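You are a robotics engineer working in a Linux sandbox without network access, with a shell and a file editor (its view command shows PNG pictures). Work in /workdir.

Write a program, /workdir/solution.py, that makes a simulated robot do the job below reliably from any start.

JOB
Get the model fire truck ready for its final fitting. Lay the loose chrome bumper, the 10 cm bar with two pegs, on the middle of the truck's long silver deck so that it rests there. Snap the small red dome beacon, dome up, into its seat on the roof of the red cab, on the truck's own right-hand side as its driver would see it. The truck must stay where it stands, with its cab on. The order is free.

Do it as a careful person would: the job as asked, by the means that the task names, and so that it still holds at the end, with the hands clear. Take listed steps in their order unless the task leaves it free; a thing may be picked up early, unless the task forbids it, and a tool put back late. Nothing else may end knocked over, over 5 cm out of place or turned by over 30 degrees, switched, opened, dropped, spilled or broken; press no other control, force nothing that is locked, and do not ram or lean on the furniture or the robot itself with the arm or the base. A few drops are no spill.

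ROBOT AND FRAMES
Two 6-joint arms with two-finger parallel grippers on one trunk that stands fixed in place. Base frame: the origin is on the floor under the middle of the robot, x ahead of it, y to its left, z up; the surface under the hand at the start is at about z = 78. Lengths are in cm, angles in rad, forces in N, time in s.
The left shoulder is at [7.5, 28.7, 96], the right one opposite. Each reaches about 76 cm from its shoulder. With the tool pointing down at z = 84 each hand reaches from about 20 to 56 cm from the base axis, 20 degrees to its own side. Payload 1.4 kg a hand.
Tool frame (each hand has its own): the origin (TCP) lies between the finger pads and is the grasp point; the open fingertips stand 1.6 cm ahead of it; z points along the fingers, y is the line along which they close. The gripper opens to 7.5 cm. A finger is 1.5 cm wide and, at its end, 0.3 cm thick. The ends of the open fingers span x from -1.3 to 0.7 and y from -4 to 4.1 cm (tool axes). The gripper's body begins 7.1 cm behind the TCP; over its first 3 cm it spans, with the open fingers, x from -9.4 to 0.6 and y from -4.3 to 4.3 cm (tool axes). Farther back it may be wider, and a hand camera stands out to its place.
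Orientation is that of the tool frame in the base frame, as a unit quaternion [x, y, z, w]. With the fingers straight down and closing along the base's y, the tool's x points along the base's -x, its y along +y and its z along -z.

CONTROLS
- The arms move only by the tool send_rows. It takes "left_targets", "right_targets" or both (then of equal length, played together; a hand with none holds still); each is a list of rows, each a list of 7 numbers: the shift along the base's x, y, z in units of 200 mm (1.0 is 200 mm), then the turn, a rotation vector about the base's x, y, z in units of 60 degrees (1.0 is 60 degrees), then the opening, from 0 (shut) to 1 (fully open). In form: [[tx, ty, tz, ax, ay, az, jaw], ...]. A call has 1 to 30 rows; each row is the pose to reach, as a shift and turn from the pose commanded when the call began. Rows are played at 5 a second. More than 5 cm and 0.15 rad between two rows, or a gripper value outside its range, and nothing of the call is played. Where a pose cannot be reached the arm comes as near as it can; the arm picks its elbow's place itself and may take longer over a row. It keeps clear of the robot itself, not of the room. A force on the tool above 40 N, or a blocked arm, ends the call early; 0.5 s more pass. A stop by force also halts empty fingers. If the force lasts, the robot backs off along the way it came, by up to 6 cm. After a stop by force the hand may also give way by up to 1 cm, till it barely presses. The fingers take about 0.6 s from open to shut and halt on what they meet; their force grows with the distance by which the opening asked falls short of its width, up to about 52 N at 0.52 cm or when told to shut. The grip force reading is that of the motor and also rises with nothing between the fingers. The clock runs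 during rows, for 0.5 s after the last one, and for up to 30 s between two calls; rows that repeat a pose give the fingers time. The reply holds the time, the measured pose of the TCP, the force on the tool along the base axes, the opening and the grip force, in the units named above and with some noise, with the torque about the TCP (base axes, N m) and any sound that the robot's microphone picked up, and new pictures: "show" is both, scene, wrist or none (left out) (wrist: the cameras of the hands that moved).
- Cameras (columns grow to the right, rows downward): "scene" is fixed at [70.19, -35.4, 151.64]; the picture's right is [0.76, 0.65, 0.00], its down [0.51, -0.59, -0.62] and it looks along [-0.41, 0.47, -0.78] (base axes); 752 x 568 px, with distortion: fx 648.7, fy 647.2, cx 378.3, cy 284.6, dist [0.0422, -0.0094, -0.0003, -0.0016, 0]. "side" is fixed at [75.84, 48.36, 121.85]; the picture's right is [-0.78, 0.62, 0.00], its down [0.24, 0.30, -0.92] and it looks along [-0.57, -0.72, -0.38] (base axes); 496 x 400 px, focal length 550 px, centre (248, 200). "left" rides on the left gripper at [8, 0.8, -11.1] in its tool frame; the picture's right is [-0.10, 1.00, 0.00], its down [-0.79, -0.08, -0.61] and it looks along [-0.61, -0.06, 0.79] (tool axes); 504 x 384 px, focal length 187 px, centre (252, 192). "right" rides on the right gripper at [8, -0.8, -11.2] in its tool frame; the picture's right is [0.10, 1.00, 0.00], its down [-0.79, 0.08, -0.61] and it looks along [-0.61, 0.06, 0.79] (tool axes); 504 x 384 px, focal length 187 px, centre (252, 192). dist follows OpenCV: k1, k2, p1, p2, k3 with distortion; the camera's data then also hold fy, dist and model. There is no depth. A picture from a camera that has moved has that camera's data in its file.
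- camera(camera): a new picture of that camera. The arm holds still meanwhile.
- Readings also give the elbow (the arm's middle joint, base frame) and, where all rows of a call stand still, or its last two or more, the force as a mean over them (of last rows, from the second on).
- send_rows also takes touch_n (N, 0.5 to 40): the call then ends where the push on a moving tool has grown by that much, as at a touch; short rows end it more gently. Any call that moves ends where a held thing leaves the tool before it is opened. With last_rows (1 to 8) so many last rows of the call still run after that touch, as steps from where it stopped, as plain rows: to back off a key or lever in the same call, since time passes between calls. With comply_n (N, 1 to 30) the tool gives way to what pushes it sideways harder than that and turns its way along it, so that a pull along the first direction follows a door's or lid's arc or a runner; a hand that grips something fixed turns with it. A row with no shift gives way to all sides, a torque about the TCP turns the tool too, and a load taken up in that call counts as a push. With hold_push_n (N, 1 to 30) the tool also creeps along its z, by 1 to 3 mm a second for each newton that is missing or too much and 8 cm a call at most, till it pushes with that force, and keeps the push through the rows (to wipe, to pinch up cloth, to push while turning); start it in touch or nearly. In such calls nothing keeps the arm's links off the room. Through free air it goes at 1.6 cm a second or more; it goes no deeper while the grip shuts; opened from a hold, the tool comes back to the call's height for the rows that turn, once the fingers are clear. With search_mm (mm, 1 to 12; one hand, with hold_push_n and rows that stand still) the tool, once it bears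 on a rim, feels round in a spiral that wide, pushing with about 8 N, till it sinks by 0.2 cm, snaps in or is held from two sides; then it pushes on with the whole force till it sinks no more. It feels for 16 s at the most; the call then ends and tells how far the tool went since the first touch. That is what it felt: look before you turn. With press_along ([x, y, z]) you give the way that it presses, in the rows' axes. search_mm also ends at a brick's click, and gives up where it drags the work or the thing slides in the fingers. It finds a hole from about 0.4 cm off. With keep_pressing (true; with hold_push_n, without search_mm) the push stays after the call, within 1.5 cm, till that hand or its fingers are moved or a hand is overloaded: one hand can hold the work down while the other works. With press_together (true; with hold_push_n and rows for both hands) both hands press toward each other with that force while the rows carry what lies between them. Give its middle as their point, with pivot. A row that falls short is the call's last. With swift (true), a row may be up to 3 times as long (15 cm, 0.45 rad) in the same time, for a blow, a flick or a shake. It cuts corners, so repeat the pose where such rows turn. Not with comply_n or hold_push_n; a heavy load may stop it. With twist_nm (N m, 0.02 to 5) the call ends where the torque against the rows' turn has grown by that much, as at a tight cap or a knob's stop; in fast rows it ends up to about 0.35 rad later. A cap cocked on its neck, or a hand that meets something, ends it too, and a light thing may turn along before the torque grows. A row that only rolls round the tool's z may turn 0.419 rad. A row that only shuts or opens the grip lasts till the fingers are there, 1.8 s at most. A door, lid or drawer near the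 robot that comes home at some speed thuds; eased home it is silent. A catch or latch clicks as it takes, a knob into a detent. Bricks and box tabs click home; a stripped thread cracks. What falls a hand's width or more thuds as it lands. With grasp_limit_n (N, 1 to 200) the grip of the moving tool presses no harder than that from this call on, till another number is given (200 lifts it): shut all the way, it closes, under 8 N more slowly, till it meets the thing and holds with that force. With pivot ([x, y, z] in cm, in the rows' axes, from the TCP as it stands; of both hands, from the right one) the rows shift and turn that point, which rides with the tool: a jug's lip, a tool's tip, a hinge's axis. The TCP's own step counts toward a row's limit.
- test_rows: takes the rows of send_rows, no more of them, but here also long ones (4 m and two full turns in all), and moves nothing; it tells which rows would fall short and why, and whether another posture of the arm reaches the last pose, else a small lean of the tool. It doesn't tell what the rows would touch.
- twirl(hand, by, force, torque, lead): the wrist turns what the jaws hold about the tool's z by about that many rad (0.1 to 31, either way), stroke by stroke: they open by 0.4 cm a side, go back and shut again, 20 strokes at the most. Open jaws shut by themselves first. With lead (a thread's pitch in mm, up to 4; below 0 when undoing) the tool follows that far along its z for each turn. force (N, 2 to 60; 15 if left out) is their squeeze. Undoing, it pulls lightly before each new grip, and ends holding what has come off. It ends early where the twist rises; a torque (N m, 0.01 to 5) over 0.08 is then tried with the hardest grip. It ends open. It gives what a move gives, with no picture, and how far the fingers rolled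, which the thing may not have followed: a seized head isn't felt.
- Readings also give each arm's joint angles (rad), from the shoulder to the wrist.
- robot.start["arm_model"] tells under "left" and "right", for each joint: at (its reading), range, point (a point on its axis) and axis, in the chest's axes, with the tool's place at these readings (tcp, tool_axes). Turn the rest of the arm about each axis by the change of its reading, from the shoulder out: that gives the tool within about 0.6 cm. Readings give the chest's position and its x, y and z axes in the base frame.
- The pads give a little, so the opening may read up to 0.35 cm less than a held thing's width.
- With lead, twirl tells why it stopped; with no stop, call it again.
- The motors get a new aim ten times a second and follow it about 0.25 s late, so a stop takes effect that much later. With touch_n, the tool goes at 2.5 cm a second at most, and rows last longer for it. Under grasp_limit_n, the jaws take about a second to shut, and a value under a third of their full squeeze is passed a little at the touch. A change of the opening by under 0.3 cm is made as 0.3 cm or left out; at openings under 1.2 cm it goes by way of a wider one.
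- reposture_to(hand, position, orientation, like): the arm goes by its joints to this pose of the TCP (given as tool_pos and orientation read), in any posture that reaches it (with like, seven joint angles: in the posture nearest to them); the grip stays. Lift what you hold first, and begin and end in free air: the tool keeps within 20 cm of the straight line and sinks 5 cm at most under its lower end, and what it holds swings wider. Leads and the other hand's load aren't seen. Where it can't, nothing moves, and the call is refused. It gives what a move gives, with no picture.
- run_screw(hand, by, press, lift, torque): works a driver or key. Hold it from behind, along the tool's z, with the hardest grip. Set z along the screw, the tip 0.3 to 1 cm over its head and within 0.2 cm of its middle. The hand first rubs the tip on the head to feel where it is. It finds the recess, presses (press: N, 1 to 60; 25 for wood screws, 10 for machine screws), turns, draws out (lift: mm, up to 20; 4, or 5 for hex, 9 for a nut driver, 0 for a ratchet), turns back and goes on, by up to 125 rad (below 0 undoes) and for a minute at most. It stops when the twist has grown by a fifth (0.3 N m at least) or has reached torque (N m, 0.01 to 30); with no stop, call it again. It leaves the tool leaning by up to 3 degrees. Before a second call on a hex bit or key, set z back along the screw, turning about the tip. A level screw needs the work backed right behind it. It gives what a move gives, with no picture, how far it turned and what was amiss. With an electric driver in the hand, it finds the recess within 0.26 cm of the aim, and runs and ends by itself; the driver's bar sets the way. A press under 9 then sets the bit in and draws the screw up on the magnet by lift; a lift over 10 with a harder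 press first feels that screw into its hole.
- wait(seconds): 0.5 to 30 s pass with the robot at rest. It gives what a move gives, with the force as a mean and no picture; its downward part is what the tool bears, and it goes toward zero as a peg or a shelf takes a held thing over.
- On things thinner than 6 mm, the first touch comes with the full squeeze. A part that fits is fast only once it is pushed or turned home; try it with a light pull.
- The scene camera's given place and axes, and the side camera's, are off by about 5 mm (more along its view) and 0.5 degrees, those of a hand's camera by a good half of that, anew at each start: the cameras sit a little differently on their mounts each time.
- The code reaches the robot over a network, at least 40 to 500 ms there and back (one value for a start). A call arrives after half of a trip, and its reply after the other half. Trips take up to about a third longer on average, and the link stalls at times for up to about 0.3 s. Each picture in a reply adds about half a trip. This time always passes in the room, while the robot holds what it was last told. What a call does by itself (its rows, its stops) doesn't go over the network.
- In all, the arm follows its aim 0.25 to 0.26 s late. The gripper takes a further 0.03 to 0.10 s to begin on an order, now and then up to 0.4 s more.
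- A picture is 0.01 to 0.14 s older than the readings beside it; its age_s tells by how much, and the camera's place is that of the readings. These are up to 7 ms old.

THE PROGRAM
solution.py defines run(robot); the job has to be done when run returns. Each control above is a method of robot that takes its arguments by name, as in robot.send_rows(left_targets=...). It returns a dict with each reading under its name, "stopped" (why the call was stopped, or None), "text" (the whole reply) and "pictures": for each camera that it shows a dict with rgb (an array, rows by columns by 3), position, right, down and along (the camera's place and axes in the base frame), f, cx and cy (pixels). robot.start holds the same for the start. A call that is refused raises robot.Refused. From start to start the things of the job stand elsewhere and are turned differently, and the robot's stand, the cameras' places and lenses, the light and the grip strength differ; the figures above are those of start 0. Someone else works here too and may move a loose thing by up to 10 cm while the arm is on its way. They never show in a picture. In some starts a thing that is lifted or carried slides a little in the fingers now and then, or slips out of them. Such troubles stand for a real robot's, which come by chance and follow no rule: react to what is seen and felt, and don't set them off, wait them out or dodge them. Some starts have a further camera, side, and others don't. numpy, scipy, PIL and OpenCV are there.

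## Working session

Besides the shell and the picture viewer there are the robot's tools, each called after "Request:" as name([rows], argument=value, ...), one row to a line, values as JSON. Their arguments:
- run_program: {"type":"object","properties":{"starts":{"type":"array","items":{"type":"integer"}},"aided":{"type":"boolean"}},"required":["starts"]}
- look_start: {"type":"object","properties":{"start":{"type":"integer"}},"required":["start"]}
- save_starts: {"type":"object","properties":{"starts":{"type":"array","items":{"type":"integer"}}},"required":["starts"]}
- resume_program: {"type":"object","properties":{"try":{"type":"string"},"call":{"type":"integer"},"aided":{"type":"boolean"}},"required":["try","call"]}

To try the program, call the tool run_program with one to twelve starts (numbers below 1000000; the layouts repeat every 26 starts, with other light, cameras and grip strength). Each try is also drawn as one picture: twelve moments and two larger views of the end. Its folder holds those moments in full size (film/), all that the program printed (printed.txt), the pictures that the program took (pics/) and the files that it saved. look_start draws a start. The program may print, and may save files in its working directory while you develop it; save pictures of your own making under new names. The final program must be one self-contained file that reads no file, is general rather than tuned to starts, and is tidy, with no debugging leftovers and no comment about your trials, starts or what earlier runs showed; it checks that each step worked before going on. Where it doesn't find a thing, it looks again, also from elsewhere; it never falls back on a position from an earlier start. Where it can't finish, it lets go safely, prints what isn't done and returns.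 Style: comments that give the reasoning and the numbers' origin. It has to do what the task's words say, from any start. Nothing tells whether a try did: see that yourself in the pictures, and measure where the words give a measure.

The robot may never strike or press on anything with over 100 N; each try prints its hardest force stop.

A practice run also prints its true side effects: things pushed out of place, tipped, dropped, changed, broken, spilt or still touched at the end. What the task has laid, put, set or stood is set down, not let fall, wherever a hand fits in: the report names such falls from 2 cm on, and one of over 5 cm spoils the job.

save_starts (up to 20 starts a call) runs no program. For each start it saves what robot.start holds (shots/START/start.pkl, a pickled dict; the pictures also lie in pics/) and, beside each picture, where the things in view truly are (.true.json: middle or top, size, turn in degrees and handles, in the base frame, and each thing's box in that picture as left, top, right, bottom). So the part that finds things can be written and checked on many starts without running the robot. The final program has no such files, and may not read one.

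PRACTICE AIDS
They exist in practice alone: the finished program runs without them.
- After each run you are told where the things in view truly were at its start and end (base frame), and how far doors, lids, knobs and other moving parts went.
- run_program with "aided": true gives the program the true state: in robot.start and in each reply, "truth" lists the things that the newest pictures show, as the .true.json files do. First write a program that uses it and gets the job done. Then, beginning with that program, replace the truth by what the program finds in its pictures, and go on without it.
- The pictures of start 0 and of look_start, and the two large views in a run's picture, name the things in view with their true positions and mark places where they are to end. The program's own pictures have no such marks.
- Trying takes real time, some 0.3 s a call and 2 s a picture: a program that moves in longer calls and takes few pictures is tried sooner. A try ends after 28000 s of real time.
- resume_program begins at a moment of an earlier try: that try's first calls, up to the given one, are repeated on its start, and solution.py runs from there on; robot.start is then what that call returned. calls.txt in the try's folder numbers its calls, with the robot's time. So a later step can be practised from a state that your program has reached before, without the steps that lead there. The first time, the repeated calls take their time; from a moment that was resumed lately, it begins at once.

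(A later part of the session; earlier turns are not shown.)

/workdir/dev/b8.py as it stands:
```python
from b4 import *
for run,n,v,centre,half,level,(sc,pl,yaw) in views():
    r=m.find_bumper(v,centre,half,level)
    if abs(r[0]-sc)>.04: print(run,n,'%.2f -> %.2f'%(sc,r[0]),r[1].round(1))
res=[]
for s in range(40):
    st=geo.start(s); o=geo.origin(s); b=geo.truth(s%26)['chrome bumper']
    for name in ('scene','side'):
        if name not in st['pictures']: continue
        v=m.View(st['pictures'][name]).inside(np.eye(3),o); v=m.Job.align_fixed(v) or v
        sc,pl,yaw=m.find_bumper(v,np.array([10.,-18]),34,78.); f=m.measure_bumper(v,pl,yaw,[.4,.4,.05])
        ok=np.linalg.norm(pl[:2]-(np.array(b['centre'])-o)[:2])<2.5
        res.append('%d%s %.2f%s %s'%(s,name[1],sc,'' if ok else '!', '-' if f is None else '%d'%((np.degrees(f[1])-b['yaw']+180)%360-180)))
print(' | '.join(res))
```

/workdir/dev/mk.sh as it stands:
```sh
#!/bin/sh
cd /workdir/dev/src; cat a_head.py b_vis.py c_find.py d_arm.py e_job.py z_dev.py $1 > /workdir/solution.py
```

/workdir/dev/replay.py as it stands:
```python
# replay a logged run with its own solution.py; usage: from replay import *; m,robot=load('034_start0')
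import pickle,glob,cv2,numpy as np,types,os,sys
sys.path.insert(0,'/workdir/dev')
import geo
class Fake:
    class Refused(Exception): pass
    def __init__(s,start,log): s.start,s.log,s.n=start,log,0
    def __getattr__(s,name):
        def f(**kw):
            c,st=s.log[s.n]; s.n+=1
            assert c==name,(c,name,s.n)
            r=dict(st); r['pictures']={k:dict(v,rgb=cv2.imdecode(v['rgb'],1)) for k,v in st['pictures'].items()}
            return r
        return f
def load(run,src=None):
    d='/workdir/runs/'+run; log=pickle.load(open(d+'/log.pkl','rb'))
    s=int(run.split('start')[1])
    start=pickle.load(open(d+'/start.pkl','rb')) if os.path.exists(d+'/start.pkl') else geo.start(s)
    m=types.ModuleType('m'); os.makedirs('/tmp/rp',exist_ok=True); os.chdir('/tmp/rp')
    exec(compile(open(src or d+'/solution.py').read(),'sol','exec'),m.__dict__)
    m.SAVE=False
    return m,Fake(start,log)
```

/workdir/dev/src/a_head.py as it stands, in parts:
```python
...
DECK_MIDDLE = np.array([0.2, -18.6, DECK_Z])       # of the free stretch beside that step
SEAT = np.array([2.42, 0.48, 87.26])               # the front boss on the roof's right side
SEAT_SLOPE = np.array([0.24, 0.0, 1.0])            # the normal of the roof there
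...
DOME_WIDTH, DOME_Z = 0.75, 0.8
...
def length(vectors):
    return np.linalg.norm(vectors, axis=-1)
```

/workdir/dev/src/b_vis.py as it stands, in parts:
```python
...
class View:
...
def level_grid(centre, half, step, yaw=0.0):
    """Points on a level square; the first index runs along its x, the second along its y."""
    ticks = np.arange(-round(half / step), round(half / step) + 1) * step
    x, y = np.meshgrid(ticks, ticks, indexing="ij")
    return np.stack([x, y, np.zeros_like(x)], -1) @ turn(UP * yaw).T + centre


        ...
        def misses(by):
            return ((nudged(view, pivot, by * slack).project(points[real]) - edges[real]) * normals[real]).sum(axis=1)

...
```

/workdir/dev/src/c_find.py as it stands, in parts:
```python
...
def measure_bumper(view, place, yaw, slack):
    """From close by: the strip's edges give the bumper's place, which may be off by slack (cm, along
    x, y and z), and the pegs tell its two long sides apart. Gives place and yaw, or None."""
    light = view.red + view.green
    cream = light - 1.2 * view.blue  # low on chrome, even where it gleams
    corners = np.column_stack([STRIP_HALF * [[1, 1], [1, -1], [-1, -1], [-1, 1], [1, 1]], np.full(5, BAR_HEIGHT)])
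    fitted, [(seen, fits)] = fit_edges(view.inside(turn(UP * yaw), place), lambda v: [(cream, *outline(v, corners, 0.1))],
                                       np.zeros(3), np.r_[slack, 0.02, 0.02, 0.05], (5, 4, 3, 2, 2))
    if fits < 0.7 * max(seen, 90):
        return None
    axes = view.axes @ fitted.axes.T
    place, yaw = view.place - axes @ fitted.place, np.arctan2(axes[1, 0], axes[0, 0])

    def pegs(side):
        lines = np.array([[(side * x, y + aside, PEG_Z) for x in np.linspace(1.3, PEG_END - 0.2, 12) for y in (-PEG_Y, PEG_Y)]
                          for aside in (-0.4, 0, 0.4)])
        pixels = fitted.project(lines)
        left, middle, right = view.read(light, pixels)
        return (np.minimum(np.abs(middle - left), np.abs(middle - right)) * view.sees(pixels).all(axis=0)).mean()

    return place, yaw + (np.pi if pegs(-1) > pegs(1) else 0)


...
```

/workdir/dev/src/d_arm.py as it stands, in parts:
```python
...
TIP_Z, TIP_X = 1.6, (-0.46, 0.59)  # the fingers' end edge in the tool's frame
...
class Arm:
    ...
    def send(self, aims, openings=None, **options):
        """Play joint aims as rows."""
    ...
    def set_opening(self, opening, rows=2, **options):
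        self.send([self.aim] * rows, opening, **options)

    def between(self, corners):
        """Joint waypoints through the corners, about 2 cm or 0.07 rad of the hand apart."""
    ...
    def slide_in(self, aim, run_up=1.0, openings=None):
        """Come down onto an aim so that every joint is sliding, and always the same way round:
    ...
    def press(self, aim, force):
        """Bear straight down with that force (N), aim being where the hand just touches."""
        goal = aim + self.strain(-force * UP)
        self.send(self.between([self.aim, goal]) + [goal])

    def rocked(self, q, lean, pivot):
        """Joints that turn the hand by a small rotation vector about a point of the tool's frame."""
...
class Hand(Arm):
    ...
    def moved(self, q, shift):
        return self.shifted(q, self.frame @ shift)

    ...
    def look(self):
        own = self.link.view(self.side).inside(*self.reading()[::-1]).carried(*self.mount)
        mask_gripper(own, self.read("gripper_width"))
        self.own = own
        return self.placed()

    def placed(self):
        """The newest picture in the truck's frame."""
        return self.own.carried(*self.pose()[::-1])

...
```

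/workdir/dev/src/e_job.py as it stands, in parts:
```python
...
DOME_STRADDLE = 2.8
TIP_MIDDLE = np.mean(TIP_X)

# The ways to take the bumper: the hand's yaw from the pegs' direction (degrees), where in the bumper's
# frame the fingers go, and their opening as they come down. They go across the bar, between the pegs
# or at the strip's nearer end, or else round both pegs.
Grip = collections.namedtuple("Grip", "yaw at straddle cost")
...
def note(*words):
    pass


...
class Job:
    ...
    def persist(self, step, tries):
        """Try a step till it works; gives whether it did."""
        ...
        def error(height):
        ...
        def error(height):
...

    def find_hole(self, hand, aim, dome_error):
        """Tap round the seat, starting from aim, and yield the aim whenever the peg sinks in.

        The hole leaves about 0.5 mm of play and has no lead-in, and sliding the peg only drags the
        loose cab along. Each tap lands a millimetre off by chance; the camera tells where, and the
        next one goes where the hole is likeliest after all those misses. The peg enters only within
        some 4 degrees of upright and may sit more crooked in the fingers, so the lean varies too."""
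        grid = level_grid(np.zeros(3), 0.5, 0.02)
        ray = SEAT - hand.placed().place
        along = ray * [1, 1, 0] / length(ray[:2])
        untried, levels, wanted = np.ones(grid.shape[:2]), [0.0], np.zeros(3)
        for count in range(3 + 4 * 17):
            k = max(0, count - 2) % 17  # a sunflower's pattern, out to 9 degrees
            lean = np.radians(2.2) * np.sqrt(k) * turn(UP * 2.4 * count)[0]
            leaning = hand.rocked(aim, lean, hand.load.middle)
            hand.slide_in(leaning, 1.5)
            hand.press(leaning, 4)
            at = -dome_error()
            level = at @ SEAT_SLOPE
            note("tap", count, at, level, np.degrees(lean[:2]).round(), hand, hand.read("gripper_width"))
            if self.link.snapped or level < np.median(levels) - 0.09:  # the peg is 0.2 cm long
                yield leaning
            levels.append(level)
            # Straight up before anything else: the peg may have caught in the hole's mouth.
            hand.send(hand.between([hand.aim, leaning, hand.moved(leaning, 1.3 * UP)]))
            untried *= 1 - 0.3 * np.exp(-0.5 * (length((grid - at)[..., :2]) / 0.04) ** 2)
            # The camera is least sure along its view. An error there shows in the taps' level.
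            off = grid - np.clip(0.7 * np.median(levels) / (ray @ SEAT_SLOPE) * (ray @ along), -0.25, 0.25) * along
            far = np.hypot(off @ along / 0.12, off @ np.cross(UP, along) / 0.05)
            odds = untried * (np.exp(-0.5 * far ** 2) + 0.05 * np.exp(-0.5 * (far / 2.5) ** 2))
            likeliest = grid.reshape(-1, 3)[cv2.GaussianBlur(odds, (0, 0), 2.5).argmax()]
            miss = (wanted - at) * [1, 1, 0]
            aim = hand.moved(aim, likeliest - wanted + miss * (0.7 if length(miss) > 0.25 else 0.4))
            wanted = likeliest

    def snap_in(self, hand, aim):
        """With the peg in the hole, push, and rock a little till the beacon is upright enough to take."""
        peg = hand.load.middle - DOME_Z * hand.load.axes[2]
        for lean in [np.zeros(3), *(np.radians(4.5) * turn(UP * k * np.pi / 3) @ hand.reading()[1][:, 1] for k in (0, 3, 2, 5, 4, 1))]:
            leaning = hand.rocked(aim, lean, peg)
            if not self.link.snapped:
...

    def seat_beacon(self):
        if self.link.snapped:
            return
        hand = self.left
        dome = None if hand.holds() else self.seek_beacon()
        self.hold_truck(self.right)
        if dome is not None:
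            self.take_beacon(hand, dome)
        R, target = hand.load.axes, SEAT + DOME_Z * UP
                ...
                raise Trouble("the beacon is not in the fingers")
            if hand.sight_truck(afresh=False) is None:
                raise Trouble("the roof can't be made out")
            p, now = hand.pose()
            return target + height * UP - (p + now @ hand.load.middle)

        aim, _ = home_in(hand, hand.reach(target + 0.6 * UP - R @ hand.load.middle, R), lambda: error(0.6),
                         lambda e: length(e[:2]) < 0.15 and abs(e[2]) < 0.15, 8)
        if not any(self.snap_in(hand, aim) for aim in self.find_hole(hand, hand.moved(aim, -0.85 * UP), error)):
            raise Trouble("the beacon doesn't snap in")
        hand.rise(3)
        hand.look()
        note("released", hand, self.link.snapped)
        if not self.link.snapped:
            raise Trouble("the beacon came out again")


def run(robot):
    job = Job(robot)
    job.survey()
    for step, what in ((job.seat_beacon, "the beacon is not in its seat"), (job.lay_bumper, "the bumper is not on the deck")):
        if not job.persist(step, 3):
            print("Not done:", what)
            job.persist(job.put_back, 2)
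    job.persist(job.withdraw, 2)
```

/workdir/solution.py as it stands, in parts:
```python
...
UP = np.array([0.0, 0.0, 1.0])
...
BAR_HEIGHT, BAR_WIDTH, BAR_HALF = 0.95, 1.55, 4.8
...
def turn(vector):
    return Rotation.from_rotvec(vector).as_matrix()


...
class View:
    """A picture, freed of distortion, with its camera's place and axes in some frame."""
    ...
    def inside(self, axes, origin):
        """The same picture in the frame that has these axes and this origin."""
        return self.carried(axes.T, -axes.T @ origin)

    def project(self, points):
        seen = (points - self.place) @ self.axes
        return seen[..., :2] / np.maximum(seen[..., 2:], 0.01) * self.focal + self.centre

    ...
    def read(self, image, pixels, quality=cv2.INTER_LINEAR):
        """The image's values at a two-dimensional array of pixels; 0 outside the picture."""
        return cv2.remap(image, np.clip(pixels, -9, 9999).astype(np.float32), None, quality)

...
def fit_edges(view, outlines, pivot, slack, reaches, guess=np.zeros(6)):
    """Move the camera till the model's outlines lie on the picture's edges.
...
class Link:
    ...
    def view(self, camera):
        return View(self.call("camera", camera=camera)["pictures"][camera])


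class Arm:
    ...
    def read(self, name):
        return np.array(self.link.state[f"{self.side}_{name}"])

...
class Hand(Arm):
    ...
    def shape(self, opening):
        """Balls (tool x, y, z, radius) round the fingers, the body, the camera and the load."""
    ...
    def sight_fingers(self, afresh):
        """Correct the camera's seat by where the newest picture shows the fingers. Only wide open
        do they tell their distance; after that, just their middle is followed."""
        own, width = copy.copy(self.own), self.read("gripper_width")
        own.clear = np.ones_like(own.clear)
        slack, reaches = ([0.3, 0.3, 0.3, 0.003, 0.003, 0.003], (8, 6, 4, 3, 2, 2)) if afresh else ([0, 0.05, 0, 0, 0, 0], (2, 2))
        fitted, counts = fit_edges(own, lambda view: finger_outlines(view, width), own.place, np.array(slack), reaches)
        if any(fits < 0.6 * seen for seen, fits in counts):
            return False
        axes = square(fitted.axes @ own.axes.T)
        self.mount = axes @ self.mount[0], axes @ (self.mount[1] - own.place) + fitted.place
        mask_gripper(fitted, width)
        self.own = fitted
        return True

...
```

View /workdir/dev/m.png

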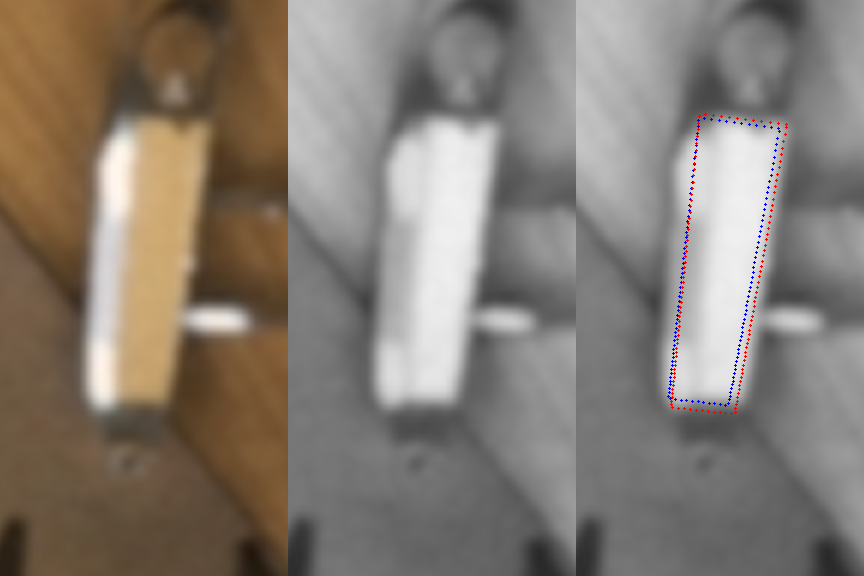

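```bash
cd /workdir/dev; cp -r src src_061; cat > b10.py <<'E'
# collect measure_bumper calls -> mviews/*.pkl
from replay import *
import io,contextlib
from multiprocessing import Pool
def one(run):
    m,robot=load(run); out=[]; _f=m.measure_bumper
    def f(view,place,yaw,slack):
        r=_f(view,place,yaw,slack)
        d={k:(x.astype(np.float16) if x.ndim==2 and x.shape[0]>10 else x) for k,x in view.__dict__.items()}
        out.append((run,robot.n,d,place.copy(),yaw,slack,r if r is None else (r[0].copy(),r[1]))); return r
    m.measure_bumper=f
    with contextlib.redirect_stdout(io.StringIO()):
        try: m.run(robot)
        except Exception as e: pass
    pickle.dump(out,open('/workdir/dev/mviews/%s.pkl'%run,'wb'))
os.makedirs('/workdir/dev/mviews',exist_ok=True)
runs=[os.path.basename(d) for r in sys.argv[1:] for d in glob.glob('/workdir/runs/%s_*'%r)]
Pool(os.cpu_count()).map(one,runs)
E
cat > b11.py <<'E'
from replay import *
m,_=load('034_start0','/workdir/solution.py')
n=same=0; ds=[]
for fn in sorted(glob.glob('/workdir/dev/mviews/*.pkl')):
  for run,k,d,place,yaw,slack,r in pickle.load(open(fn,'rb')):
    v=m.View.__new__(m.View); v.__dict__={k:(x.astype(np.float32) if x.dtype==np.float16 else x) for k,x in d.items()}
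    new=m.measure_bumper(v,place,yaw,slack); n+=1
    if (r is None)!=(new is None): print(run,k,slack,'old',r,'new',new)
    elif r is not None:
        dy=np.degrees((new[1]-r[1]+np.pi)%(2*np.pi)-np.pi); ds.append([*(new[0]-r[0]),dy])
        if abs(dy)>2.5 or np.abs(new[0]-r[0]).max()>0.2: print(run,k,slack,'diff',new[0]-r[0],'%.1f'%dy)
    else: print('none',run,k,slack[0],end='; ')
print(n,np.mean(ds,0),np.std(ds,0))
E
nproc; time python3 b10.py 060 061
python3 - <<'E'
import re
p='/workdir/dev/src/c_find.py'; s=open(p).read()
s=s.replace('''    light = view.red + view.green
    cream = light - 1.2 * view.blue  # low on chrome, even where it gleams
    corners''','''    own = view.inside(turn(UP * yaw), place)
    middle = own.project(np.array([[(0, y, BAR_HEIGHT) for y in np.linspace(-2, 2, 15)]]))
    # The chrome round the strip may be darker or gleam brighter, so what counts is likeness to its colour.
    cream = -sum(np.abs(colour - np.median(view.read(colour, middle))) for colour in (view.red, view.green, view.blue))
    corners''')
s=s.replace("fit_edges(view.inside(turn(UP * yaw), place), lambda v","fit_edges(own, lambda v")
s=s.replace("left, middle, right = view.read(light, pixels)\n        return (np.minimum(np.abs(middle - left), np.abs(middle - right))","left, peg, right = view.read(view.red + view.green, pixels)\n        return (np.minimum(np.abs(peg - left), np.abs(peg - right))")
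open(p,'w').write(s)
E
./mk.sh; python3 b11.py
```

```text
2
060_start17 78 [0.5, 0.5, 0.45] diff [-0.07 -0.27  0.13] 0.0
060_start17 85 [0.15, 0.15, 0.15] old None new (array([ 13.47, -28.15,  78.14]), 6.111686258906289)
060_start17 96 [0.5, 0.5, 0.25] diff [-0.   -0.24  0.07] 0.3
060_start3 69 [0.15, 0.15, 0.15] old (array([ 12.4 , -13.93,  78.16]), -2.1415263520216574) new None
none 060_start3 72 0.15; 061_start105 76 [0.5, 0.5, 0.45] diff [ 0.04 -0.23  0.37] 0.4
none 061_start105 78 0.15; none 061_start105 81 0.15; 061_start106 1009 [0.5, 0.5, 0.05] old (array([ 13.03, -17.87,  78.  ]), 2.5682465929062435) new None
061_start106 1013 [0.5, 0.5, 0.45] diff [ 0.06  0.16 -0.3 ] 0.6
061_start109 103 [0.15, 0.15, 0.15] diff [-0.1  -0.01  0.12] -179.5
061_start110 828 [0.5, 0.5, 0.05] old (array([ 12.72, -36.33,  77.99]), -0.052451457909511064) new None
061_start110 833 [0.5, 0.5, 0.05] old (array([ 12.71, -36.33,  78.  ]), -0.05511314190639119) new None
061_start113 67 [0.15, 0.15, 0.15] old None new (array([ 12.63, -27.12,  78.18]), 2.418371581322704)
061_start114 137 [0.5, 0.5, 0.45] old None new (array([ 13.4 , -19.89,  78.53]), 2.5396968257619155)
061_start114 144 [0.5, 0.5, 0.45] old None new (array([ 13.39, -19.8 ,  78.47]), 2.5382648977311892)
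none 061_start114 151 0.5; 061_start115 77 [0.5, 0.5, 0.05] old (array([ 10.89, -33.51,  77.99]), 5.7623026734967) new None
107 [-0.01 -0.02  0.02 -1.92] [ 0.03  0.06  0.08 18.42]
real	1m20.300s
user	2m32.382s
sys	0m1.557s
```

```bash
cd /workdir/dev; python3 - <<'E'
p='/workdir/dev/src/c_find.py'; s=open(p).read()
a=s.index("    # The chrome round the strip may be darker"); b=s.index("    corners")
s=s[:a]+'''    light = view.red + view.green
    # The chrome round the strip is darker or, where it gleams, bluer.
    tint = np.median(view.read(view.blue / (view.red + 1), middle))
    cream = light - 4 * np.maximum(view.blue - (tint + 0.03) * view.red, 0)
'''+s[b:]
s=s.replace("view.read(view.red + view.green, pixels)\n        return (np.min","view.read(light, pixels)\n        return (np.min")
open(p,'w').write(s)
E
./mk.sh; python3 b11.py; python3 b8.py | tail -1
```

```text
060_start17 85 [0.15, 0.15, 0.15] old None new (array([ 13.52, -28.16,  78.01]), 6.154610961610758)
none 060_start3 72 0.15; none 061_start105 78 0.15; none 061_start105 81 0.15; 061_start106 1013 [0.5, 0.5, 0.45] diff [ 0.08  0.18 -0.32] 0.5
061_start113 54 [0.5, 0.5, 0.05] diff [-0.54 -0.69 -0.02] -0.6
061_start113 67 [0.15, 0.15, 0.15] old None new (array([ 12.7 , -27.  ,  78.02]), 2.434737119622031)
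061_start114 137 [0.5, 0.5, 0.45] old None new (array([ 13.49, -19.69,  78.3 ]), 2.539270981129266)
061_start114 144 [0.5, 0.5, 0.45] old None new (array([ 13.47, -19.65,  78.29]), 2.5397604842875596)
061_start114 151 [0.5, 0.5, 0.45] old None new (array([ 13.38, -19.83,  78.56]), 2.542097131180504)
107 [-0.01 -0.01  0.    0.01] [0.06 0.07 0.04 0.23]
0c 0.89 0 | 0i 0.54 -1 | 1c 0.79 0 | 1i 0.48 0 | 2c 0.66 0 | 2i 0.47 -1 | 3c 0.70 0 | 3i 0.56 -1 | 4c 0.74 0 | 4i 0.70 0 | 5c 0.85 0 | 5i 0.36 2 | 6c 0.76 0 | 6i 0.44 0 | 7c 0.84 0 | 7i 0.43 4 | 8c 0.45 0 | 8i 0.49 0 | 9c 0.90 0 | 9i 0.47 0 | 10c 0.65 0 | 10i 0.34 0 | 11c 0.78 0 | 11i 0.93 0 | 12c 0.82 0 | 12i 0.49 0 | 13c 0.76 0 | 13i 0.54 0 | 14c 0.66 0 | 14i 0.50 0 | 15c 0.75 1 | 15i 0.48 -2 | 16c 0.64 -1 | 16i 0.61 0 | 17c 0.77 0 | 17i 0.62 0 | 18c 0.92 0 | 18i 0.48 -3 | 19c 0.84 0 | 19i 0.62 0 | 20c 0.59 -1 | 20i 0.39 -4 | 21c 0.74 0 | 21i 0.47 0 | 22c 0.57 0 | 22i 0.52 -1 | 23c 0.75 0 | 23i 0.49 0 | 24c 0.62 0 | 24i 0.43 0 | 25c 0.82 0 | 25i 0.53 3 | 26c 0.89 0 | 26i 0.39 -2 | 27c 0.54 0 | 27i 0.38 0 | 28c 0.69 1 | 28i 0.35 -1 | 29c 0.65 0 | 29i 0.55 -1 | 30c 0.77 0 | 30i 0.57 -1 | 31c 0.84 0 | 31i 0.70 -2 | 32c 0.80 0 | 32i 0.42 1 | 33c 0.84 0 | 33i 0.71 -1 | 34c 0.60 - | 34i 0.45 0 | 35c 0.74 0 | 35i 0.43 -3 | 36c 0.72 0 | 36i 0.52 1 | 37c 0.95 0 | 37i 0.53 0 | 38c 0.77 0 | 38i 0.78 1 | 39c 0.55 0 | 39i 0.62 0
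```

```bash
cd /workdir/dev; python3 - <<'E'
p='/workdir/dev/src/a_head.py'; s=open(p).read()
s=s.replace("SEAT = np.array([2.42, 0.48, 87.26])","SEAT = np.array([2.40, 0.56, 87.32])")
open(p,'w').write(s)
p='/workdir/dev/src/e_job.py'; s=open(p).read()
s=s.replace('''TIP_MIDDLE = np.mean(TIP_X)
''','''TIP_MIDDLE = np.mean(TIP_X)
# The beacon enters only within some 4 degrees of upright, and may sit 12 crooked in the fingers.
# These leans of the hand, in a sunflower's pattern, leave no such crookedness unanswered.
LEANS = [np.radians(2.4) * np.sqrt(k) * turn(UP * 2.4 * k)[0] for k in range(28)]
''')
a=s.index("    def find_hole("); b=s.index("    def seat_beacon(")
s=s[:a]+'''    def find_hole(self, hand, aim, dome_error):
        """Tap round the seat, starting from aim, and yield the aim and the hand's lean whenever the
        peg sinks in.

        The hole leaves about 0.5 mm of play and has no lead-in, and sliding the peg only drags the
        loose cab along. Each tap lands a millimetre off by chance; the camera tells where, and the
        next one goes where the hole is likeliest after all those misses."""
        grid = level_grid(np.zeros(3), 0.8, 0.02)
        ray = (SEAT - hand.placed().place) * [1, 1, 0]
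        along = ray / length(ray)
        untried, levels, wanted = np.ones(grid.shape[:2]), [0.0], np.zeros(3)
        for count, lean in enumerate(LEANS[:1] * 3 + LEANS[:6] + LEANS[:14] * 5):
            leaning = hand.rocked(aim, lean, hand.load.middle)
            hand.slide_in(leaning, 1.5)
            hand.press(leaning, 4)
            at = -dome_error()
            level = at @ SEAT_SLOPE
            note("tap", count, at, level, np.degrees(lean[:2]).round(), hand, hand.read("gripper_width"))
            if self.link.snapped or level < np.median(levels) - 0.09:  # the peg is 0.2 cm long
                yield leaning, lean
            levels.append(level)
            # Straight up before anything else: the peg may have caught in the hole's mouth.
            hand.send(hand.between([hand.aim, leaning, hand.moved(leaning, 1.3 * UP)]))
            untried *= 1 - 0.3 * np.exp(-0.5 * (length((grid - at)[..., :2]) / 0.04) ** 2)
            # The camera is least sure along its view, which drops 1 in 1.6; the taps' level shows that error.
            beyond = np.clip(-1.6 * np.median(levels), -0.6, 0.6)
            off = grid - beyond * along
            far = np.hypot(off @ along / (0.09 + 0.2 * abs(beyond)), off @ np.cross(UP, along) / 0.05)
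            odds = untried * (np.exp(-0.5 * far ** 2) + 0.05 * np.exp(-0.5 * (far / 2.5) ** 2))
            likeliest = grid.reshape(-1, 3)[cv2.GaussianBlur(odds, (0, 0), 2.5).argmax()]
            miss = (wanted - at) * [1, 1, 0]
            aim = hand.moved(aim, likeliest - wanted + miss * (0.7 if length(miss) > 0.25 else 0.4))
            wanted = likeliest

    def snap_in(self, hand, aim, present):
        """With the peg in the hole, push, and rock from the present lean till the beacon is
        upright enough to take."""
        peg = hand.load.middle - DOME_Z * hand.load.axes[2]
        for lean in sorted(LEANS, key=lambda lean: length(lean - present)):
            leaning = hand.rocked(aim, lean - present, peg)
            if not self.link.snapped:
                hand.press(leaning, 9)
                hand.look()
                note("rock", np.degrees(lean[:2]).round(), hand, self.link.snapped)
            if self.link.snapped:
                # A strained grip can lever it out again unless the push lasts till the fingers are off.
                hand.set_opening(2.0)
                hand.look()
                note("opened", hand, self.link.snapped)
                if self.link.snapped:
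                    hand.load = None
                    hand.press(leaning, 0)
                    return True
                hand.set_opening(0)
        return False

'''+s[b:]
s=s.replace("any(self.snap_in(hand, aim) for aim in self.find_hole(","any(self.snap_in(hand, *sunk) for sunk in self.find_hole(")
s=s.replace("job.persist(step, 3)","job.persist(step, 5)")
open(p,'w').write(s)
E
./mk.sh; grep -h -E "bumper|TROUBLE" ../runs/05[23]_start1/notes.txt | grep -o 'bu\[.*' | uniq
```

```text
bu[ 11.6 -18.3  79.2] t0 y9
bu[ 10.6 -26.6  79.2] t0 y8
bu[ 11.5 -19.   79.2] t0 y9
bu[ 11.5 -18.9  79.3] t2 y9
bu[ 11.9 -18.9  82.3] t4 y8
bu[  1.4 -19.3  85.1] t0 y1
bu[  1.3 -19.3  85. ] t0 y-1
```

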